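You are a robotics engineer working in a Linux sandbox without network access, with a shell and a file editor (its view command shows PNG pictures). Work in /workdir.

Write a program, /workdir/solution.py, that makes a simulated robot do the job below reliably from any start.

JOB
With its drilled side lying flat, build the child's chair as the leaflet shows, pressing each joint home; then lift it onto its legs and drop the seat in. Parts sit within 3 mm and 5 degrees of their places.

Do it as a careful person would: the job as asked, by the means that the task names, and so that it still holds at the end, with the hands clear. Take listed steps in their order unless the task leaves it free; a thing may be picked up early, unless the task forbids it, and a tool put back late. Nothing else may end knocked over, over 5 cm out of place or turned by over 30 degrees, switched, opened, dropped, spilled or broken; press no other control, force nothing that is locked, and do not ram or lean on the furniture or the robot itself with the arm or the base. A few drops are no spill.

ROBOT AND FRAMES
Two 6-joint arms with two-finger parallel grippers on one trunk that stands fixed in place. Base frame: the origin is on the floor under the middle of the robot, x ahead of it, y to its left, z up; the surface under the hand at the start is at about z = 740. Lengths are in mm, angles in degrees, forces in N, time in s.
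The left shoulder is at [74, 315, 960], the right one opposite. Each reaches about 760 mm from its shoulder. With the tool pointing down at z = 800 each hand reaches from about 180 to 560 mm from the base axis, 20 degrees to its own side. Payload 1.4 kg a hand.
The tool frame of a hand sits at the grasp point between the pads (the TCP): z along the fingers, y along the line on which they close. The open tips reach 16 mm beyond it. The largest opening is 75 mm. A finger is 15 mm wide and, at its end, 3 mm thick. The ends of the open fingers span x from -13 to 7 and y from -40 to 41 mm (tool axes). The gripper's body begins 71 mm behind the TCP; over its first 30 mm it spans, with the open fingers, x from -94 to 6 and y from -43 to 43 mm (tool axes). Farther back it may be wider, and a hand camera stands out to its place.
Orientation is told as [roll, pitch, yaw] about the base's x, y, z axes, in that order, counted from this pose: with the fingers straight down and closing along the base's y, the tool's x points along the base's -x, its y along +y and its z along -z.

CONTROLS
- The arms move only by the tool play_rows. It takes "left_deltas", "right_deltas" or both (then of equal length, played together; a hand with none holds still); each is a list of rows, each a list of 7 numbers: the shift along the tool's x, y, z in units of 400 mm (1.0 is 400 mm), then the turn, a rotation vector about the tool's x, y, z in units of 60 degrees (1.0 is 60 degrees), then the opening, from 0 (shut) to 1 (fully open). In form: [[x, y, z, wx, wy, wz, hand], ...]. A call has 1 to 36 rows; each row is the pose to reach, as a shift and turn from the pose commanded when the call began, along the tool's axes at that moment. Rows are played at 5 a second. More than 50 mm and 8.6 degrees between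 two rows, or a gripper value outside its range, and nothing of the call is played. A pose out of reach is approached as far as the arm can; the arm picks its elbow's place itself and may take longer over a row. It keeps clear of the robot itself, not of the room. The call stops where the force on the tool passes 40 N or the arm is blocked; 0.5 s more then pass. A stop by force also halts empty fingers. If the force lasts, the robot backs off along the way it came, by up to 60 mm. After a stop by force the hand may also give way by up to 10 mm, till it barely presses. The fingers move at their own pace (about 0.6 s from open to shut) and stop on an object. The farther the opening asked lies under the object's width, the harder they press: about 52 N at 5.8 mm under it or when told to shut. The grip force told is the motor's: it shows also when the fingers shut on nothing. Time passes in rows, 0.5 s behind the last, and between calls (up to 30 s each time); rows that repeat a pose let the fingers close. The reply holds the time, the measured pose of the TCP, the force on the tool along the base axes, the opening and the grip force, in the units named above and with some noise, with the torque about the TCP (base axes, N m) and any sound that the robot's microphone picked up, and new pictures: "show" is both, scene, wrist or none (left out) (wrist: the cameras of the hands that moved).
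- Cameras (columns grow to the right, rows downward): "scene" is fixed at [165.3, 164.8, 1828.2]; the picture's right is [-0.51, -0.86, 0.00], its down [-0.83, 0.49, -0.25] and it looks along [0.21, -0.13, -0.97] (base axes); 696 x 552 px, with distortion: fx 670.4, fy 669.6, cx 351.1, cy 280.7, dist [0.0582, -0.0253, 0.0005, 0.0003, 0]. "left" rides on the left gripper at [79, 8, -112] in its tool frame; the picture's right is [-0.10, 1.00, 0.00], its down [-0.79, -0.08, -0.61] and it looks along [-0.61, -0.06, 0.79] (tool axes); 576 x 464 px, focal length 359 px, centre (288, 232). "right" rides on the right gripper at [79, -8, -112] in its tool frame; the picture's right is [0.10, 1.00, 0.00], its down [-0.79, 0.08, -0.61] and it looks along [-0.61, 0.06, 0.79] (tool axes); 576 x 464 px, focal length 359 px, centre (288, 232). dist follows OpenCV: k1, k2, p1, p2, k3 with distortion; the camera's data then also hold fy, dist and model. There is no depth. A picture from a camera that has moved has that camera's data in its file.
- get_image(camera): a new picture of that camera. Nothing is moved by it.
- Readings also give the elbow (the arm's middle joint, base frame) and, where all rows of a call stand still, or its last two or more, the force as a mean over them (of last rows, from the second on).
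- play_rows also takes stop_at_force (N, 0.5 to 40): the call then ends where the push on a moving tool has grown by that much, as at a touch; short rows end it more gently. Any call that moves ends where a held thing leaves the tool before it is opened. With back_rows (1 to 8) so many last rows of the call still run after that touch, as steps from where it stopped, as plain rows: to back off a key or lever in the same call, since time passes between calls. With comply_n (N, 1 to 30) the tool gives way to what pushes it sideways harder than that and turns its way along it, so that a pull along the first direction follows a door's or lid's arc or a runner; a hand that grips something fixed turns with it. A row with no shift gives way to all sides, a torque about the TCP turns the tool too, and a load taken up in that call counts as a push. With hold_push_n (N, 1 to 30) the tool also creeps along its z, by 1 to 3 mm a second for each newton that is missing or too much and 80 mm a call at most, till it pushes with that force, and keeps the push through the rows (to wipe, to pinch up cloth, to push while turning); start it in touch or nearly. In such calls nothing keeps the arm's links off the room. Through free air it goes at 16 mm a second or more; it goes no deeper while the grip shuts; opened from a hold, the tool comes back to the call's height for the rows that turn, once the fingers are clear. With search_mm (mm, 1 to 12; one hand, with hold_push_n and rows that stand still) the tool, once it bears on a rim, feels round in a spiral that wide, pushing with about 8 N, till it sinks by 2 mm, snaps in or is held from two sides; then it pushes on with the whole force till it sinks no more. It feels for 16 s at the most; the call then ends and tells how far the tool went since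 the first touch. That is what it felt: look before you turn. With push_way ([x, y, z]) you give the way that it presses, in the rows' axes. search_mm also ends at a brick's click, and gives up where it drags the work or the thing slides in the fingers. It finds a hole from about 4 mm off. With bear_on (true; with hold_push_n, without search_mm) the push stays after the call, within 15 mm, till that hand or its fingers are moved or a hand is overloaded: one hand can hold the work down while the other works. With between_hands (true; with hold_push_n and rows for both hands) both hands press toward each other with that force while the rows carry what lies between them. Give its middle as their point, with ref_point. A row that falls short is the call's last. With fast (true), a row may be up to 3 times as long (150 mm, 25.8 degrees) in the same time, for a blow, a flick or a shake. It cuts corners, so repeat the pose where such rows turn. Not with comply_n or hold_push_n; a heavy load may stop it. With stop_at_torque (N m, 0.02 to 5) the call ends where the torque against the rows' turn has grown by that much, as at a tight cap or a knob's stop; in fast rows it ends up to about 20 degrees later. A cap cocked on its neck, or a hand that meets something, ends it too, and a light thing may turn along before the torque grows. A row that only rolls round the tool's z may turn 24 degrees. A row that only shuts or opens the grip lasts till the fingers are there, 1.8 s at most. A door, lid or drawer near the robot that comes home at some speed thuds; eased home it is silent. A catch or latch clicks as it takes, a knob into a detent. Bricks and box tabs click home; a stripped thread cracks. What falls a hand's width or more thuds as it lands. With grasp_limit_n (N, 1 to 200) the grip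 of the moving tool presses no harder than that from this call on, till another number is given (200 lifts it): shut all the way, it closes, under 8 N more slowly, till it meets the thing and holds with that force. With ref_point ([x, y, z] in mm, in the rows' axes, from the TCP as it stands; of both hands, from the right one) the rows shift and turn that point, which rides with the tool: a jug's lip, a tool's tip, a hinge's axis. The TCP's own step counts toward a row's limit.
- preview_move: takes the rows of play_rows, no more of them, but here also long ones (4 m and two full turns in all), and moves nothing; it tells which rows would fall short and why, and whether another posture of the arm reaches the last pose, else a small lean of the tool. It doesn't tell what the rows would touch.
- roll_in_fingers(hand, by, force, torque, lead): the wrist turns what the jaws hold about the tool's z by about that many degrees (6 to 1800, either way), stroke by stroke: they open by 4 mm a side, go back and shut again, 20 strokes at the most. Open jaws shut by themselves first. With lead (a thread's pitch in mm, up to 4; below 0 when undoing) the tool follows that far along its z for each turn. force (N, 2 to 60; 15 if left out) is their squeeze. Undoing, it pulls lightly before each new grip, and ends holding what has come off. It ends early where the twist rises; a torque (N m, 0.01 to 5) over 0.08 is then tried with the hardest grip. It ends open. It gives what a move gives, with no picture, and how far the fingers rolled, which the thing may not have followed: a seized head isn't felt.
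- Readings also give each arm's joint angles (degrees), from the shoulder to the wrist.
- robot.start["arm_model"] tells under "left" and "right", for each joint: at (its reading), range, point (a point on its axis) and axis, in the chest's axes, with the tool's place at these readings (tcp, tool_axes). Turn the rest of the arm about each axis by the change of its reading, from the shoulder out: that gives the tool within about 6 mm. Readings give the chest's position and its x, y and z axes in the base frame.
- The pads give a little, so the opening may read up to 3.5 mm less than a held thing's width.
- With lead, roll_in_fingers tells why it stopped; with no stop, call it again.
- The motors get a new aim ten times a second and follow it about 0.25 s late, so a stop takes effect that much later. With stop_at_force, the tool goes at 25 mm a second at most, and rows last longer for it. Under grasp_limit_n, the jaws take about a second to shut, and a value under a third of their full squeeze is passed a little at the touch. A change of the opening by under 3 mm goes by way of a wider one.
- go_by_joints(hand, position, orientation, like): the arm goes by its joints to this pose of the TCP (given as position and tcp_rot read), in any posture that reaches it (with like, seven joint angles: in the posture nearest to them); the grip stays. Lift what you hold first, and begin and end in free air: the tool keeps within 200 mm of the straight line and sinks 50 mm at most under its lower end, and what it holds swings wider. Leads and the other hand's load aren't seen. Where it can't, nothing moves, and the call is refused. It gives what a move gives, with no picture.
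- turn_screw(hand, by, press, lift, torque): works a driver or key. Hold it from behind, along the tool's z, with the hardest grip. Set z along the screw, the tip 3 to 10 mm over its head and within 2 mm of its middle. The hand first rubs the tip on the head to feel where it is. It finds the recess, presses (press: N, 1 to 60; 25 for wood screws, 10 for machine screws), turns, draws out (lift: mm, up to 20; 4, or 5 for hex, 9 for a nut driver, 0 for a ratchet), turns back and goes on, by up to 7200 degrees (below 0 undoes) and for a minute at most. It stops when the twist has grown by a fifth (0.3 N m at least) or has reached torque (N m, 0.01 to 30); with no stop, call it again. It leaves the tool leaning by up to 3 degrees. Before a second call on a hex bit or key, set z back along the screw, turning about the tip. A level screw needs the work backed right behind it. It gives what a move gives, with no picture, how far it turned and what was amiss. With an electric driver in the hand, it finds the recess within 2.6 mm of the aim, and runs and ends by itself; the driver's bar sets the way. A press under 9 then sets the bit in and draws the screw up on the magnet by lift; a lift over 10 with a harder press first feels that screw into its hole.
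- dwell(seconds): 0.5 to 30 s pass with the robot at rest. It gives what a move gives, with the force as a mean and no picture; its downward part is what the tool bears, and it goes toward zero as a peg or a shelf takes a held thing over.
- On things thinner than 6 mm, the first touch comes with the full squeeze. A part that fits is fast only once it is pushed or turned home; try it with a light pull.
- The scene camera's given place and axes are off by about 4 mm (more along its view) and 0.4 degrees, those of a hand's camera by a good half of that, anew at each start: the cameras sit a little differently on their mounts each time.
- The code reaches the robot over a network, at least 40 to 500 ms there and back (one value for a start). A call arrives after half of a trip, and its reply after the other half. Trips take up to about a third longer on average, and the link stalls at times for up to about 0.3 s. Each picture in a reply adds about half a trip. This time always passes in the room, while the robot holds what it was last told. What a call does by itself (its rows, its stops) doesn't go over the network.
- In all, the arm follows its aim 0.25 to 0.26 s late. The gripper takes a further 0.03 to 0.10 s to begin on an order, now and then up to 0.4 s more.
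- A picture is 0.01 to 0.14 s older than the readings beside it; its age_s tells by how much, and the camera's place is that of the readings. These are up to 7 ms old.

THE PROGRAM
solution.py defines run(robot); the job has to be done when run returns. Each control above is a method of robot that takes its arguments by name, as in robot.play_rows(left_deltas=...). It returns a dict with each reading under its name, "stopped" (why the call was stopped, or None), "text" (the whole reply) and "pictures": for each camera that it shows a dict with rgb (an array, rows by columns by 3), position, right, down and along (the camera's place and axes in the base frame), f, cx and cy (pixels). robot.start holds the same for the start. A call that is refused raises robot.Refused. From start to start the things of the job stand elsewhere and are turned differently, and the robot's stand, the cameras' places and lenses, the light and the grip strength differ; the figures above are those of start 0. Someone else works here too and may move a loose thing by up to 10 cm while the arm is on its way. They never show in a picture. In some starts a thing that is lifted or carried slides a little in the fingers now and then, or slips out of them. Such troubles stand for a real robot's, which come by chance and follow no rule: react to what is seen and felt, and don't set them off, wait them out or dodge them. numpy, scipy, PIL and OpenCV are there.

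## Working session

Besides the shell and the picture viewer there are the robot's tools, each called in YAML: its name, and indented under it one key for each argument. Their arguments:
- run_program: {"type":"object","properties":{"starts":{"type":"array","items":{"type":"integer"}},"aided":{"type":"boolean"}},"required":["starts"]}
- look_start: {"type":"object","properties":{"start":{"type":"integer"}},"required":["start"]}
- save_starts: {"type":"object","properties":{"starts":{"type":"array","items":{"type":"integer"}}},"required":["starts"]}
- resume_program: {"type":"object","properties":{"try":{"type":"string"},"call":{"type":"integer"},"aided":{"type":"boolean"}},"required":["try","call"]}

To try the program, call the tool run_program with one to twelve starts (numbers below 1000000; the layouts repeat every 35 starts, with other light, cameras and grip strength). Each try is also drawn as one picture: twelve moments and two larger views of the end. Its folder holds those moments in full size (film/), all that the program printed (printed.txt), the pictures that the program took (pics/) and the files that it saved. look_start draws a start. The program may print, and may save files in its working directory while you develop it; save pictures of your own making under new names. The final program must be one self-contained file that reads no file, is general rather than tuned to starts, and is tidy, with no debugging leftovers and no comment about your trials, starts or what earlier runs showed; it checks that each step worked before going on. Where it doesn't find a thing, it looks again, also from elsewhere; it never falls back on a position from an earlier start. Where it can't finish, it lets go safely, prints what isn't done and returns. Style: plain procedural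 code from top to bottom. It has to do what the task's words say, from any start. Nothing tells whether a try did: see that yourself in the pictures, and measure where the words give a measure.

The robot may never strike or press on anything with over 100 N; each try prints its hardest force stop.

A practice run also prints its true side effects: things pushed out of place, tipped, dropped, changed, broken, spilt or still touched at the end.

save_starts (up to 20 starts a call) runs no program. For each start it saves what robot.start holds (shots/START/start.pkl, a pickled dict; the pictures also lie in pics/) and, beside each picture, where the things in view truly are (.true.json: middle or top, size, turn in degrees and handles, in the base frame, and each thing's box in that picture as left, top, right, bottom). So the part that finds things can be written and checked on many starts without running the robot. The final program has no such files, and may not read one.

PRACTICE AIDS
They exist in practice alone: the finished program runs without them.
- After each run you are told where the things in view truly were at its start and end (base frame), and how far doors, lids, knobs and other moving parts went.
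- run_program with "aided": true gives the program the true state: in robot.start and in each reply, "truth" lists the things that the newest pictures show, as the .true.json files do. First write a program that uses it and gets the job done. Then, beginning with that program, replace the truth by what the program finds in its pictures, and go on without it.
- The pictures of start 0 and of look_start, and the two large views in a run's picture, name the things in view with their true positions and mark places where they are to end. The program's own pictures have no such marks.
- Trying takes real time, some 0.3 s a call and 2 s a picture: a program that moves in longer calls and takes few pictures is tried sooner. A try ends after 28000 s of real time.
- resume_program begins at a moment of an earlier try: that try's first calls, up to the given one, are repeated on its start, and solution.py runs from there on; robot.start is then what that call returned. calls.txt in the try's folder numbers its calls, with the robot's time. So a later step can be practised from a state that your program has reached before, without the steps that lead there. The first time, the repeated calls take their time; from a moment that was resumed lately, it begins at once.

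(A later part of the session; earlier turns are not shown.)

run_program:
  starts: [37,41,43,46,48,50,52,55]
  aided: true

```text
start 37: the program ran to its end; ended at 2212 s after 570 calls; force stops 0; side effects: none; picture: runs/024_start37/film.png
truly, at the start (base frame, mm): left side frame middle [413.0, 25.0, 749.0], turned -89.0 degrees; chair dowel middle [449.0, 378.0, 765.0], turned -90.0 degrees; chair dowel middle [449.0, 346.0, 765.0], turned -90.0 degrees; chair dowel middle [449.0, 314.0, 765.0], turned -90.0 degrees; chair dowel middle [449.0, 282.0, 765.0], turned -90.0 degrees; chair dowel middle [494.0, 378.0, 765.0], turned -90.0 degrees; chair dowel middle [494.0, 346.0, 765.0], turned -90.0 degrees; chair dowel middle [494.0, 314.0, 765.0], turned -90.0 degrees; chair dowel middle [494.0, 282.0, 765.0], turned -90.0 degrees; chair dowel middle [539.0, 378.0, 765.0], turned -90.0 degrees; chair dowel middle [539.0, 346.0, 765.0], turned -90.0 degrees; chair dowel middle [539.0, 314.0, 765.0], turned -90.0 degrees; chair dowel middle [539.0, 282.0, 765.0], turned -90.0 degrees; drop-in seat middle [575.0, -280.0, 797.0], turned -90.0 degrees; pine seat rail middle [383.0, -125.0, 758.0], turned -91.0 degrees; pine seat rail middle [309.0, -175.0, 758.0], turned -84.0 degrees
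truly, at the end (base frame, mm): left side frame middle [511.0, 441.0, 940.0], turned -6.0 degrees; drop-in seat middle [487.0, 319.0, 939.0], turned -92.0 degrees; pine seat rail middle [594.0, 312.0, 912.0], turned 174.0 degrees; pine seat rail middle [403.0, 333.0, 912.0], turned 174.0 degrees; thin stretcher middle [403.0, 333.0, 825.0], turned 174.0 degrees; wide back rail middle [594.0, 312.0, 1025.0], turned 174.0 degrees; wide back rail middle [594.0, 312.0, 1108.0], turned 174.0 degrees; right side frame middle [485.0, 204.0, 940.0], turned -6.0 degrees
Setback: the seat does not lie in its place.
Setback: the seat does not lie in its place.
Setback: the seat does not lie in its place.
The chair stands, with its seat in.

start 41: the program ran to its end; ended at 702 s after 211 calls; force stops 0; side effects: none; picture: runs/024_start41/film.png
truly, at the start (base frame, mm): left side frame middle [479.0, -2.0, 749.0], turned -89.0 degrees; chair dowel middle [549.0, 378.0, 765.0], turned -90.0 degrees; chair dowel middle [549.0, 346.0, 765.0], turned -90.0 degrees; chair dowel middle [549.0, 314.0, 765.0], turned -90.0 degrees; chair dowel middle [549.0, 282.0, 765.0], turned -90.0 degrees; chair dowel middle [594.0, 378.0, 765.0], turned -90.0 degrees; chair dowel middle [594.0, 346.0, 765.0], turned -90.0 degrees; chair dowel middle [594.0, 314.0, 765.0], turned -90.0 degrees; chair dowel middle [594.0, 282.0, 765.0], turned -90.0 degrees; chair dowel middle [639.0, 378.0, 765.0], turned -90.0 degrees; chair dowel middle [639.0, 346.0, 765.0], turned -90.0 degrees; chair dowel middle [639.0, 314.0, 765.0], turned -90.0 degrees; chair dowel middle [639.0, 282.0, 765.0], turned -90.0 degrees; drop-in seat middle [675.0, -280.0, 797.0],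 turned -90.0 degrees; pine seat rail middle [414.0, -154.0, 758.0], turned -90.0 degrees; pine seat rail middle [411.0, -199.0, 758.0], turned -85.0 degrees
truly, at the end (base frame, mm): left side frame middle [404.0, -10.0, 749.0], turned -90.0 degrees; chair dowel middle [489.0, -106.0, 764.0], turned -136.0 degrees; chair dowel middle [572.0, -106.0, 764.0], turned -135.0 degrees; chair dowel middle [594.0, 378.0, 765.0], turned -90.0 degrees; chair dowel middle [594.0, 346.0, 765.0], turned -90.0 degrees; chair dowel middle [289.0, 87.0, 764.0], turned -150.0 degrees; chair dowel middle [639.0, 378.0, 765.0], turned -90.0 degrees; chair dowel middle [639.0, 346.0, 765.0], turned -90.0 degrees; chair dowel middle [639.0, 314.0, 765.0], turned -90.0 degrees; chair dowel middle [639.0, 282.0, 765.0], turned -90.0 degrees; drop-in seat middle [675.0, -280.0, 797.0], turned -90.0 degrees; pine seat rail middle [376.0, -106.0, 868.0], turned 90.0 degrees; pine seat rail middle [376.0, 86.0, 868.0], turned 92.0 degrees; thin stretcher middle [289.0, 87.0, 868.0], turned 90.0 degrees; thin stretcher middle [381.0, -325.0, 749.0], turned -90.0 degrees; wide back rail middle [418.0, -364.0, 764.0], turned -89.0 degrees
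Setback: no arm can take rail 3 to its dowel.
Setback: no arm can take rail 3 to its dowel.
Setback: no arm can take rail 3 to its dowel.
Setback: no arm can take rail 3 to its dowel.
Setback: no arm can take rail 3 to its dowel.
Setback: no arm can take rail 3 to its dowel.
Not done: press on the stretchers; press on the back rails; put six dowels in the rails; put on the second side; press its joints home; lift the chair onto its legs; drop the seat in.

start 43: the program ran to its end; ended at 2068 s after 577 calls; force stops 0; side effects: none; picture: runs/024_start43/film.png
truly, at the start (base frame, mm): left side frame middle [441.0, -137.0, 749.0], turned -97.0 degrees; chair dowel middle [499.0, 228.0, 765.0], turned -90.0 degrees; chair dowel middle [499.0, 196.0, 765.0], turned -90.0 degrees; chair dowel middle [499.0, 164.0, 765.0], turned -90.0 degrees; chair dowel middle [499.0, 132.0, 765.0], turned -90.0 degrees; chair dowel middle [544.0, 228.0, 765.0], turned -90.0 degrees; chair dowel middle [544.0, 196.0, 765.0], turned -90.0 degrees; chair dowel middle [544.0, 164.0, 765.0], turned -90.0 degrees; chair dowel middle [544.0, 132.0, 765.0], turned -90.0 degrees; chair dowel middle [589.0, 228.0, 765.0], turned -90.0 degrees; chair dowel middle [589.0, 196.0, 765.0], turned -90.0 degrees; chair dowel middle [589.0, 164.0, 765.0], turned -90.0 degrees; chair dowel middle [589.0, 132.0, 765.0], turned -90.0 degrees; drop-in seat middle [625.0, -430.0, 797.0], turned -90.0 degrees; pine seat rail middle [343.0, -305.0, 758.0], turned -90.0 degrees; pine seat rail middle [359.0, -365.0, 758.0], turned -91.0 degrees
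truly, at the end (base frame, mm): left side frame middle [513.0, 77.0, 940.0], turned -14.0 degrees; drop-in seat middle [481.0, -39.0, 928.0], turned -104.0 degrees; thin stretcher middle [390.0, -15.0, 825.0], turned 166.0 degrees; wide back rail middle [577.0, -62.0, 1025.0], turned 166.0 degrees; wide back rail middle [577.0, -62.0, 1108.0], turned 166.0 degrees; right side frame middle [454.0, -154.0, 940.0], turned -14.0 degrees
truly, parts that move: fittings box lid flap turns from 90 (shut) to 0 (open) degrees: 0 at the start, 0 to 0 on the way, 0 at the end
Setback: lower is not where it was.
Setback: dowel 7 is not where it was.
Setback: dowel 11 is not where it was.
The chair stands, with its seat in.

start 46: the program ran to its end; ended at 574 s after 105 calls; force stops 0; side effects: none; picture: runs/024_start46/film.png
truly, at the start (base frame, mm): left side frame middle [375.0, 37.0, 749.0], turned -90.0 degrees; chair dowel middle [449.0, 428.0, 765.0], turned -90.0 degrees; chair dowel middle [449.0, 396.0, 765.0], turned -90.0 degrees; chair dowel middle [449.0, 364.0, 765.0], turned -90.0 degrees; chair dowel middle [449.0, 332.0, 765.0], turned -90.0 degrees; chair dowel middle [494.0, 428.0, 765.0], turned -90.0 degrees; chair dowel middle [494.0, 396.0, 765.0], turned -90.0 degrees; chair dowel middle [494.0, 364.0, 765.0], turned -90.0 degrees; chair dowel middle [494.0, 332.0, 765.0], turned -90.0 degrees; chair dowel middle [539.0, 428.0, 765.0], turned -90.0 degrees; chair dowel middle [539.0, 396.0, 765.0], turned -90.0 degrees; chair dowel middle [539.0, 364.0, 765.0], turned -90.0 degrees; chair dowel middle [539.0, 332.0, 765.0], turned -90.0 degrees; drop-in seat middle [575.0, -230.0, 797.0], turned -90.0 degrees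; pine seat rail middle [278.0, -109.0, 758.0], turned -89.0 degrees; pine seat rail middle [319.0, -161.0, 758.0], turned -91.0 degrees
truly, at the end (base frame, mm): left side frame middle [384.0, 35.0, 749.0], turned -90.0 degrees; chair dowel middle [449.0, 428.0, 765.0], turned -90.0 degrees; chair dowel middle [449.0, 396.0, 765.0], turned -90.0 degrees; chair dowel middle [449.0, 364.0, 765.0], turned -90.0 degrees; chair dowel middle [449.0, 332.0, 765.0], turned -90.0 degrees; chair dowel middle [494.0, 428.0, 765.0], turned -90.0 degrees; chair dowel middle [494.0, 396.0, 765.0], turned -90.0 degrees; chair dowel middle [494.0, 364.0, 765.0], turned -90.0 degrees; chair dowel middle [494.0, 332.0, 765.0], turned -90.0 degrees; chair dowel middle [539.0, 428.0, 765.0], turned -90.0 degrees; chair dowel middle [539.0, 396.0, 765.0], turned -90.0 degrees; chair dowel middle [539.0, 364.0, 765.0], turned -90.0 degrees; chair dowel middle [539.0, 332.0, 765.0], turned -90.0 degrees; drop-in seat middle [575.0, -230.0, 797.0], turned -90.0 degrees; pine seat rail middle [278.0, -109.0, 758.0], turned -89.0 degrees; pine seat rail middle [319.0, -161.0, 758.0], turned -91.0 degrees
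Setback: lower is not where it was.
Setback: dowel 0 is not where it was.
Setback: dowel 0 is not where it was.
Setback: dowel 0 is not where it was.
Setback: dowel 0 is not where it was.
Setback: dowel 0 is not where it was.
Setback: dowel 0 is not where it was.
Not done: put six dowels in it; press on the seat rails; press on the stretchers; press on the back rails; put six dowels in the rails; put on the second side; press its joints home; lift the chair onto its legs; drop the seat in.

start 48: the program ran to its end; ended at 1802 s after 515 calls; force stops 0; side effects: none; picture: runs/024_start48/film.png
truly, at the start (base frame, mm): left side frame middle [420.0, -55.0, 749.0], turned -94.0 degrees; chair dowel middle [449.0, 328.0, 765.0], turned -90.0 degrees; chair dowel middle [449.0, 296.0, 765.0], turned -90.0 degrees; chair dowel middle [449.0, 264.0, 765.0], turned -90.0 degrees; chair dowel middle [449.0, 232.0, 765.0], turned -90.0 degrees; chair dowel middle [494.0, 328.0, 765.0], turned -90.0 degrees; chair dowel middle [494.0, 296.0, 765.0], turned -90.0 degrees; chair dowel middle [494.0, 264.0, 765.0], turned -90.0 degrees; chair dowel middle [494.0, 232.0, 765.0], turned -90.0 degrees; chair dowel middle [539.0, 328.0, 765.0], turned -90.0 degrees; chair dowel middle [539.0, 296.0, 765.0], turned -90.0 degrees; chair dowel middle [539.0, 264.0, 765.0], turned -90.0 degrees; chair dowel middle [539.0, 232.0, 765.0], turned -90.0 degrees; drop-in seat middle [575.0, -330.0, 797.0], turned -90.0 degrees; pine seat rail middle [314.0, -204.0, 758.0], turned -90.0 degrees; pine seat rail middle [334.0, -245.0, 758.0], turned -90.0 degrees
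truly, at the end (base frame, mm): left side frame middle [515.0, 392.0, 940.0], turned -15.0 degrees; drop-in seat middle [481.0, 277.0, 928.0], turned -105.0 degrees; pine seat rail middle [576.0, 252.0, 912.0], turned 165.0 degrees; pine seat rail middle [391.0, 302.0, 912.0], turned -15.0 degrees; thin stretcher middle [576.0, 252.0, 825.0], turned 165.0 degrees; thin stretcher middle [391.0, 302.0, 825.0], turned 165.0 degrees; wide back rail middle [576.0, 252.0, 1025.0], turned 165.0 degrees; wide back rail middle [576.0, 252.0, 1108.0], turned 165.0 degrees; right side frame middle [452.0, 162.0, 940.0], turned -15.0 degrees
The chair stands, with its seat in.

start 50: the program ran to its end; ended at 2143 s after 573 calls; force stops 0; side effects: none; picture: runs/024_start50/film.png
truly, at the start (base frame, mm): left side frame middle [519.0, -75.0, 749.0], turned -89.0 degrees; chair dowel middle [549.0, 278.0, 765.0], turned -90.0 degrees; chair dowel middle [549.0, 246.0, 765.0], turned -90.0 degrees; chair dowel middle [549.0, 214.0, 765.0], turned -90.0 degrees; chair dowel middle [549.0, 182.0, 765.0], turned -90.0 degrees; chair dowel middle [594.0, 278.0, 765.0], turned -90.0 degrees; chair dowel middle [594.0, 246.0, 765.0], turned -90.0 degrees; chair dowel middle [594.0, 214.0, 765.0], turned -90.0 degrees; chair dowel middle [594.0, 182.0, 765.0], turned -90.0 degrees; chair dowel middle [639.0, 278.0, 765.0], turned -90.0 degrees; chair dowel middle [639.0, 246.0, 765.0], turned -90.0 degrees; chair dowel middle [639.0, 214.0, 765.0], turned -90.0 degrees; chair dowel middle [639.0, 182.0, 765.0], turned -90.0 degrees; drop-in seat middle [675.0, -380.0, 797.0], turned -90.0 degrees; pine seat rail middle [424.0, -239.0, 758.0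], turned -98.0 degrees; pine seat rail middle [434.0, -307.0, 758.0], turned -96.0 degrees
truly, at the end (base frame, mm): left side frame middle [595.0, 118.0, 940.0], turned 0.0 degrees; drop-in seat middle [592.0, -1.0, 928.0], turned -90.0 degrees; pine seat rail middle [498.0, 0.0, 912.0], turned 180.0 degrees; thin stretcher middle [498.0, 0.0, 825.0], turned 180.0 degrees; wide back rail middle [690.0, -1.0, 1108.0], turned 180.0 degrees; wide back rail middle [690.0, -1.0, 1025.0], turned 180.0 degrees; right side frame middle [594.0, -120.0, 940.0], turned 0.0 degrees
Setback: lower does not come down on the table.
Setback: lower does not come down on the table.
Setback: lower is not where it was.
Setback: lower is not where it was.
The chair stands, with its seat in.

start 52: the program ran to its end; ended at 1503 s after 496 calls; force stops 0; side effects: none; picture: runs/024_start52/film.png
truly, at the start (base frame, mm): left side frame middle [497.0, -55.0, 749.0], turned -86.0 degrees; chair dowel middle [549.0, 328.0, 765.0], turned -90.0 degrees; chair dowel middle [549.0, 296.0, 765.0], turned -90.0 degrees; chair dowel middle [549.0, 264.0, 765.0], turned -90.0 degrees; chair dowel middle [549.0, 232.0, 765.0], turned -90.0 degrees; chair dowel middle [594.0, 328.0, 765.0], turned -90.0 degrees; chair dowel middle [594.0, 296.0, 765.0], turned -90.0 degrees; chair dowel middle [594.0, 264.0, 765.0], turned -90.0 degrees; chair dowel middle [594.0, 232.0, 765.0], turned -90.0 degrees; chair dowel middle [639.0, 328.0, 765.0], turned -90.0 degrees; chair dowel middle [639.0, 296.0, 765.0], turned -90.0 degrees; chair dowel middle [639.0, 264.0, 765.0], turned -90.0 degrees; chair dowel middle [639.0, 232.0, 765.0], turned -90.0 degrees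; drop-in seat middle [675.0, -330.0, 797.0], turned -90.0 degrees; pine seat rail middle [414.0, -204.0, 758.0], turned -90.0 degrees; pine seat rail middle [428.0, -258.0, 758.0], turned -85.0 degrees
truly, at the end (base frame, mm): left side frame middle [624.0, 392.0, 940.0], turned -15.0 degrees; drop-in seat middle [591.0, 276.0, 928.0], turned -104.0 degrees; pine seat rail middle [501.0, 300.0, 912.0], turned 165.0 degrees; thin stretcher middle [501.0, 300.0, 825.0], turned 165.0 degrees; wide back rail middle [687.0, 253.0, 1108.0], turned 165.0 degrees; wide back rail middle [687.0, 252.0, 1025.0], turned 165.0 degrees; right side frame middle [564.0, 161.0, 940.0], turned -15.0 degrees
The chair stands, with its seat in.

start 55: the program ran to its end; ended at 589 s after 180 calls; force stops 0; side effects: none; picture: runs/024_start55/film.png
truly, at the start (base frame, mm): left side frame middle [413.0, -30.0, 749.0], turned -88.0 degrees; chair dowel middle [449.0, 328.0, 765.0], turned -90.0 degrees; chair dowel middle [449.0, 296.0, 765.0], turned -90.0 degrees; chair dowel middle [449.0, 264.0, 765.0], turned -90.0 degrees; chair dowel middle [449.0, 232.0, 765.0], turned -90.0 degrees; chair dowel middle [494.0, 328.0, 765.0], turned -90.0 degrees; chair dowel middle [494.0, 296.0, 765.0], turned -90.0 degrees; chair dowel middle [494.0, 264.0, 765.0], turned -90.0 degrees; chair dowel middle [494.0, 232.0, 765.0], turned -90.0 degrees; chair dowel middle [539.0, 328.0, 765.0], turned -90.0 degrees; chair dowel middle [539.0, 296.0, 765.0], turned -90.0 degrees; chair dowel middle [539.0, 264.0, 765.0], turned -90.0 degrees; chair dowel middle [539.0, 232.0, 765.0], turned -90.0 degrees; drop-in seat middle [575.0, -330.0, 797.0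], turned -90.0 degrees; pine seat rail middle [295.0, -201.0, 758.0], turned -88.0 degrees; pine seat rail middle [283.0, -256.0, 758.0], turned -91.0 degrees
truly, at the end (base frame, mm): left side frame middle [410.0, -28.0, 749.0], turned -88.0 degrees; chair dowel middle [298.0, -128.0, 764.0], turned -148.0 degrees; chair dowel middle [385.0, -125.0, 764.0], turned -130.0 degrees; chair dowel middle [498.0, -121.0, 764.0], turned -133.0 degrees; chair dowel middle [581.0, -118.0, 764.0], turned -118.0 degrees; chair dowel middle [494.0, 328.0, 765.0], turned -90.0 degrees; chair dowel middle [494.0, 296.0, 765.0], turned -90.0 degrees; chair dowel middle [292.0, 64.0, 764.0], turned -148.0 degrees; chair dowel middle [539.0, 328.0, 765.0], turned -90.0 degrees; chair dowel middle [539.0, 296.0, 765.0], turned -90.0 degrees; chair dowel middle [539.0, 264.0, 765.0], turned -90.0 degrees; chair dowel middle [539.0, 232.0, 765.0], turned -90.0 degrees; drop-in seat middle [575.0, -330.0, 797.0], turned -90.0 degrees; pine seat rail middle [385.0, -125.0, 868.0], turned 92.0 degrees; pine seat rail middle [378.0, 67.0, 868.0], turned 92.0 degrees; thin stretcher middle [312.0, -313.0, 749.0], turned -88.0 degrees
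Setback: no arm can take rail 2 to its dowel.
Setback: no arm can take rail 2 to its dowel.
Setback: no arm can take rail 2 to its dowel.
Setback: no arm can take rail 2 to its dowel.
Setback: no arm can take rail 2 to its dowel.
Setback: no arm can take rail 2 to its dowel.
Not done: press on the stretchers; press on the back rails; put six dowels in the rails; put on the second side; press its joints home; lift the chair onto its legs; drop the seat in.
```

```bash
cd /workdir; cat > dev/sum.sh <<'E'
#!/bin/bash
for d in /workdir/runs/$1_*; do echo "== $(basename $d)"; grep -E "STIR|SLID|SETBACK|ASTRAY|Trace|Error|>> stop|thud|found again|seat pushed|pressed|wall|REVIEW \['" $d/notes.txt | cut -c1-${2:-170}; done
E
chmod +x dev/sum.sh; dev/sum.sh 024
```

```text
== 024_start37
[299s c85] STIR
[1054s c312] STIR
[1108s c327] STIR
[1285s c384] STIR
[1459s c441] pressed [-0.16 -0.09  0.47  0.09 -0.08  0.03]
[1718s c503] seat pushed True [-5.25 -0.51 -0.69 -0.13 -0.18  1.74] |seat T[479, 318, 941] y-93 t3 d[ 9.9 10.4 -2.9] |lower T[511, 444, 940] y-8 t90 d[ 1.1  1.9 -0.1]
[1729s c507] seat pushed True [-5.65 -0.1  -0.7  -0.29 -0.15  1.77] |seat T[479, 318, 941] y-93 t3 d[ 9.5 10.7 -2.8] |lower T[511, 444, 940] y-8 t90 d[ 1.   1.7 -0.1]
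[1738s c511] seat pushed True [-1.58  2.47 -3.8  -0.35 -2.65  0.28] |seat T[479, 318, 941] y-93 t3 d[14.  12.8 -5.9] |lower T[511, 444, 940] y-8 t90 d[ 1.2  1.8 -0.1]
[1738s c511] SETBACK drop_seat_in () the seat does not lie in its place
[1742s c512] REVIEW ['lower']
[1869s c523] seat pushed False [ 0.04  0.   -4.67 -0.04 -2.28 -0.  ] |seat T[479, 319, 941] y-93 t5 d[15.4  9.  -6.7] |lower T[511, 444, 940] y-8 t90 d[ 1.1  1.7 -0. ]
[1881s c527] seat pushed True [-4.56 -0.66 -1.   -0.62  0.53  1.47] |seat T[479, 319, 941] y-93 t5 d[11.   9.1 -3.1] |lower T[511, 444, 940] y-8 t90 d[ 1.6  1.8 -0.1]
[1896s c531] seat pushed False [ 0.03  0.   -4.64 -0.05 -2.27  0.  ] |seat T[485, 319, 939] y-93 t5 d[11.9  6.3 -4.7] |lower T[511, 441, 940] y-6 t90 d[ 1.1  2.4 -0.1]
[1896s c531] SETBACK drop_seat_in () the seat does not lie in its place
[1903s c533] REVIEW ['lower']
[2034s c544] seat pushed False [ 0.    0.   -4.66 -0.05 -2.28  0.  ] |seat T[485, 319, 939] y-93 t5 d[12.   6.3 -4.8] |lower T[511, 441, 940] y-6 t90 d[ 1.3  2.4 -0.1]
[2046s c548] seat pushed False [ 0.01  0.   -4.63 -0.06 -2.26  0.  ] |seat T[485, 319, 939] y-93 t5 d[12.   6.3 -4.6] |lower T[511, 441, 940] y-6 t90 d[1.4 2.4 0. ]
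[2057s c552] seat pushed True [-4.39  1.42  0.91 -0.54  1.57  1.71] |seat T[487, 319, 939] y-92 t5 d[6.4 7.9 0.9] |lower T[511, 441, 940] y-6 t90 d[1.8 2.  0. ]
[2057s c552] SETBACK drop_seat_in () the seat does not lie in its place
[2064s c553] REVIEW ['lower', 'tray']
[2171s c561] found again tray True [493.42 332.12 740.14] [495.33 331.95 740.  ] |-
[2189s c566] seat pushed True [-0.58  1.14  0.04  0.04 -0.08  0.54] |seat T[487, 319, 939] y-92 t5 d[10.   7.2  0.1] |lower T[511, 441, 940] y-6 t90 d[1.5 2.  0. ]
[2212s c570] wall 3141.34 cpu 521.44
== 024_start41
[126s c30] STIR
[173s c46] STIR
[294s c91] STIR
[614s c199] REVIEW ['rail 4']
[640s c205] found again rail 4 True [ 435.96 -455.17  763.49] [ 434.63 -454.88  764.  ] |-
[640s c205] SETBACK fit_rail (3,) no arm can take rail 3 to its dowel
[657s c207] SETBACK fit_rail (3,) no arm can take rail 3 to its dowel
[657s c208] SETBACK fit_rail (3,) no arm can take rail 3 to its dowel
[657s c209] SETBACK fit_rail (3,) no arm can take rail 3 to its dowel
[657s c210] SETBACK fit_rail (3,) no arm can take rail 3 to its dowel
[657s c211] SETBACK fit_rail (3,) no arm can take rail 3 to its dowel
[657s c211] wall 959.97 cpu 194.48
== 024_start43
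[874s c244] SETBACK fit_rail (4,) lower is not where it was
[908s c253] REVIEW ['seat', 'lower']
[926s c257] found again lower True [ 436.6  -139.37  748.93] [ 436.85 -139.65  748.99] |lower T[440, -138, 749] y-98 t0 d[-3.2 -1.6 -0. ]
[936s c259] found again seat True [ 623.02 -431.46  809.1 ] [ 623.35 -430.68  808.99] |seat T[625, -430, 797] y-90 t0 d[-1.6 -0.7 12. ]
[1117s c313] SLID dowel 6
[1129s c316] STIR
[1223s c343] SETBACK fit_dowel (4, True) dowel 7 is not where it was
[1223s c343] REVIEW ['lower']
[1244s c347] found again lower True [ 435.45 -140.75  749.09] [ 435.53 -140.56  748.98] |lower T[439, -139, 749] y-98 t0 d[-3.5 -1.6 -0. ]
[1292s c361] STIR
[1500s c427] SETBACK fit_dowel (2, True) dowel 11 is not where it was
[1500s c427] REVIEW ['upper', 'tray']
[1522s c431] found again upper True [439.48 123.79 748.99] [439.42 123.8  748.98] |upper T[444, 125, 749] y-90 t0 d[-4.6 -1.2 -0. ]
[1529s c433] found again tray True [538.41 179.34 740.13] [540.59 179.83 740.  ] |-
[1573s c447] STIR
[1788s c516] pressed [-0.3   0.09  0.36  0.04 -0.17  0.14]
[2054s c575] seat pushed True [-0.05 -1.46  0.23  0.07 -0.3   0.  ] |seat T[481, -39, 928] y-104 t0 d[-3.6 -0.8 11.3] |lower T[513, 77, 940] y-14 t90 d[-4.3 -0.5  0.2]
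[2068s c577] wall 2883.54 cpu 295.97
== 024_start46
[99s c20] SETBACK lay_out_side () lower is not where it was
[99s c20] REVIEW ['lower']
[120s c24] found again lower False [381.58  30.61 749.  ] [380.04  30.23 749.  ] |lower T[384, 35, 749] y-90 t0 d[-4.  -4.8  0. ]
[138s c26] found again lower False [381.58  30.61 749.  ] [381.28  30.61 749.  ] |lower T[384, 35, 749] y-90 t0 d[-2.7 -4.4  0. ]
[155s c28] found again lower False [381.58  30.61 749.  ] [382.02  30.31 749.  ] |lower T[384, 35, 749] y-90 t0 d[-2.  -4.7  0. ]
[159s c29] SETBACK fit_dowel (5, False) dowel 0 is not where it was
[159s c29] REVIEW ['tray']
[179s c33] found again lower False [382.02  30.31 749.  ] [380.26  30.18 749.  ] |lower T[384, 35, 749] y-90 t0 d[-3.7 -4.8  0. ]
[199s c35] found again lower False [382.02  30.31 749.  ] [381.12  30.93 749.  ] |lower T[384, 35, 749] y-90 t0 d[-2.9 -4.1  0. ]
[218s c37] found again lower False [382.02  30.31 749.  ] [380.99  30.08 749.  ] |lower T[384, 35, 749] y-90 t0 d[-3.  -4.9  0. ]
[225s c39] found again tray False [489.76 375.67 740.02] [490.45 374.94 740.  ] |-
[236s c41] found again tray False [489.76 375.67 740.02] [489.98 376.1  740.  ] |-
[245s c43] found again tray False [489.76 375.67 740.02] [489.65 375.22 740.  ] |-
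[249s c44] SETBACK fit_dowel (5, False) dowel 0 is not where it was
[249s c44] REVIEW ['tray']
[269s c48] found again lower False [380.99  30.08 749.  ] [380.    32.52 749.  ] |lower T[384, 35, 749] y-90 t0 d[-4.  -2.5  0. ]
[285s c50] found again lower False [380.99  30.08 749.  ] [380.69  32.2  749.  ] |lower T[384, 35, 749] y-90 t0 d[-3.3 -2.8  0. ]
[304s c52] found again lower False [380.99  30.08 749.  ] [381.18  31.89 749.  ] |lower T[384, 35, 749] y-90 t0 d[-2.8 -3.1  0. ]
[310s c54] found again tray False [491.26 360.26 740.  ] [489.42 377.23 740.  ] |-
[319s c56] found again tray False [491.26 360.26 740.  ] [489.47 377.3  740.  ] |-
[329s c58] found again tray False [491.26 360.26 740.  ] [490.36 377.04 740.  ] |-
[334s c59] SETBACK fit_dowel (5, False) dowel 0 is not where it was
[334s c59] REVIEW ['tray']
[354s c63] found again lower False [381.18  31.89 749.  ] [381.08  32.88 749.  ] |lower T[384, 35, 749] y-90 t0 d[-2.9 -2.1  0. ]
[371s c65] found again lower False [381.18  31.89 749.  ] [380.94  32.92 749.  ] |lower T[384, 35, 749] y-90 t0 d[-3.1 -2.1  0. ]
[389s c67] found again lower False [381.18  31.89 749.  ] [381.7   33.26 749.  ] |lower T[384, 35, 749] y-90 t0 d[-2.3 -1.7  0. ]
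[395s c69] found again tray False [490.76 361.79 740.  ] [488.83 378.86 740.  ] |-
[405s c71] found again tray False [490.76 361.79 740.  ] [488.57 377.45 740.  ] |-
[415s c73] found again tray False [490.76 361.79 740.  ] [488.65 375.93 740.  ] |-
[421s c74] SETBACK fit_dowel (5, False) dowel 0 is not where it was
[421s c74] REVIEW ['tray']
[441s c78] found again lower False [381.7   33.26 749.  ] [380.8   34.17 749.  ] |lower T[384, 35, 749] y-90 t0 d[-3.2 -0.8  0. ]
[456s c80] found again lower False [381.7   33.26 749.  ] [380.65  34.8  749.  ] |lower T[384, 35, 749] y-90 t0 d[-3.4 -0.2  0. ]
[473s c82] found again lower False [381.7   33.26 749.  ] [380.87  34.31 749.  ] |lower T[384, 35, 749] y-90 t0 d[-3.1 -0.7  0. ]
[479s c84] found again tray False [490.23 362.87 740.  ] [488.63 379.96 740.  ] |-
[485s c86] found again tray False [490.23 362.87 740.  ] [488.77 380.52 740.  ] |-
[493s c88] found again tray False [490.23 362.87 740.  ] [488.81 380.28 740.  ] |-
[497s c89] SETBACK fit_dowel (5, False) dowel 0 is not where it was
[497s c89] REVIEW ['tray']
[515s c93] found again lower False [380.87  34.31 749.  ] [381.39  35.4  749.  ] |lower T[384, 35, 749] y-90 t0 d[-2.6  0.4  0. ]
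[529s c95] found again lower False [380.87  34.31 749.  ] [381.21  36.49 749.  ] |lower T[384, 35, 749] y-90 t0 d[-2.8  1.5  0. ]
[544s c97] found again lower False [380.87  34.31 749.  ] [380.67  35.56 749.  ] |lower T[384, 35, 749] y-90 t0 d[-3.3  0.6  0. ]
[551s c99] found again tray False [489.82 364.3  740.  ] [488.19 381.44 740.  ] |-
[558s c101] found again tray False [489.82 364.3  740.  ] [487.42 381.11 740.  ] |-
[566s c103] found again tray False [489.82 364.3  740.  ] [487.78 381.98 740.  ] |-
[570s c104] SETBACK fit_dowel (5, False) dowel 0 is not where it was
[574s c105] wall 820.23 cpu 260.44
== 024_start48
[154s c34] STIR
[341s c97] REVIEW ['rail 5']
[356s c101] found again rail 5 True [ 306.47 -441.08  763.95] [ 306.09 -440.53  764.  ] |-
[1165s c341] STIR
[1372s c404] STIR
[1547s c463] pressed [-0.16 -0.23  0.43 -0.01 -0.1  -0.11]
[1785s c512] seat pushed True [-0.21 -0.95 -0.03 -0.01 -0.12  0.05] |seat T[481, 277, 928] y-105 t0 d[-5.   3.4 11.1] |lower T[515, 392, 940] y-15 t90 d[-5.7  3.7 -0. ]
[1802s c515] wall 2420.88 cpu 260.22
== 024_start50
[136s c29] STIR
[154s c33]    >> stopped in row 12 (left hand): the arm was blocked; the commanded pose is now the measured one
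[229s c60] STIR
[672s c195] REVIEW ['rail 5']
[692s c200] found again rail 5 True [ 436.74 -436.4   763.91] [ 436.49 -436.37  764.  ] |-
[1173s c347] NOT SLID dowel 7
[1537s c469] pressed [-0.22 -0.1   0.23  0.02 -0.07 -0.06]
[1686s c491] NOT SLID lower
[1698s c493] SETBACK stand_up () lower does not come down on the table
[1731s c498] NOT SLID lower
[1742s c500] SETBACK stand_up () lower does not come down on the table
[1763s c507] SETBACK stand_up () lower is not where it was
[1767s c508] REVIEW ['lower']
[1856s c515] SETBACK stand_up () lower is not where it was
[1861s c516] REVIEW ['lower']
[1891s c520] found again lower True [ 405.84 -211.12  748.96] [ 435.99 -144.75  749.  ] |lower T[429, -144, 749] y132 t0 d[ 7.  -0.8 -0. ]
[2130s c571] seat pushed True [-0.55 -0.8   0.66  0.1   0.15 -0.01] |seat T[592, -1, 928] y-90 t0 d[ 6.7  0.3 11.7] |lower T[595, 118, 940] y0 t90 d[6.5 1.1 0. ]
[2143s c573] wall 3343.64 cpu 543.45
== 024_start52
[135s c33]    >> stopped in row 12 (left hand): the arm was blocked; the commanded pose is now the measured one
[208s c63] STIR
[256s c79] STIR
[573s c193] REVIEW ['rail 4']
[600s c200] found again rail 4 True [ 407.91 -466.32  763.84] [ 407.64 -466.46  764.  ] |-
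[1000s c338] STIR
[1315s c452] pressed [ 0.01 -0.2   1.18 -0.01 -0.04 -0.29]
[1489s c493] seat pushed True [-1.3  -0.97  0.28 -0.33  0.06  0.23] |seat T[591, 276, 928] y-104 t0 d[ 1.8  3.5 11.3] |lower T[624, 392, 940] y-15 t90 d[1.3 3.  0. ]
[1503s c496] wall 2201.18 cpu 249.62
== 024_start55
[91s c17] STIR
[120s c30] STIR
[209s c62] STIR
[294s c94] STIR
[541s c173] SETBACK fit_rail (2,) no arm can take rail 2 to its dowel
[562s c176] SETBACK fit_rail (2,) no arm can take rail 2 to its dowel
[562s c177] SETBACK fit_rail (2,) no arm can take rail 2 to its dowel
[562s c178] SETBACK fit_rail (2,) no arm can take rail 2 to its dowel
[562s c179] SETBACK fit_rail (2,) no arm can take rail 2 to its dowel
[562s c180] SETBACK fit_rail (2,) no arm can take rail 2 to its dowel
[562s c180] wall 828.2 cpu 149.31
```

```bash
cd /workdir && ls && wc -l src/* && ls runs | tail -20 && cat dev/sum.sh && cat dev/mk.sh dev/final.sh dev/full.py
```

```text
__pycache__
dev
pics
runs
shots
solution.py
src
start0
v
   140 src/a_geometry.py
   105 src/b_arm.py
   168 src/c_belief.py
   276 src/d_vision.py
   121 src/d_zfind.py
   295 src/e_motion.py
   238 src/f_look.py
   347 src/g_handle.py
   448 src/h_build.py
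    99 src/i_run.py
  2237 total
020_start12
020_start24
020_start7
021_start1
021_start16
021_start3
021_start32
022_start0
022_start16
022_start32
022_start7
023_start0
024_start37
024_start41
024_start43
024_start46
024_start48
024_start50
024_start52
024_start55
#!/bin/bash
for d in /workdir/runs/$1_*; do echo "== $(basename $d)"; grep -E "STIR|SLID|SETBACK|ASTRAY|Trace|Error|>> stop|thud|found again|seat pushed|pressed|wall|REVIEW \['" $d/notes.txt | cut -c1-${2:-170}; done
#!/bin/bash
# usage: mk.sh experiment.py
cd /workdir; (echo 'import os; os.environ["OMP_NUM_THREADS"]=os.environ["OPENBLAS_NUM_THREADS"]="1"'; cat src/[a-y]_*.py dev/trace.py dev/$1; cat <<'F'

def run(robot):
    import traceback
    t0=_time.time()
    try: main(Logged(robot))
    except Exception: note(traceback.format_exc()); print(traceback.format_exc()[-500:])
    finally:
        note('wall',_time.time()-t0,'cpu',_time.process_time()); checkpoint('end'); _pk.dump((robot.start,DEV['log']),open('log.pkl','wb'))
F
) > solution.py; python3 -m py_compile solution.py
#!/bin/bash
cd /workdir; cat src/[a-y]_*.py | grep -v '#DEV' > /tmp/final.py && python3 - <<'F'
import re
s=open('/tmp/final.py').read().rstrip()+'\n'
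open('/workdir/solution.py','w').write(s)
F
python3 -m py_compile solution.py && ! grep -n -E "note\(|checkpoint|truth|DEV" solution.py; wc solution.py
main = run
```

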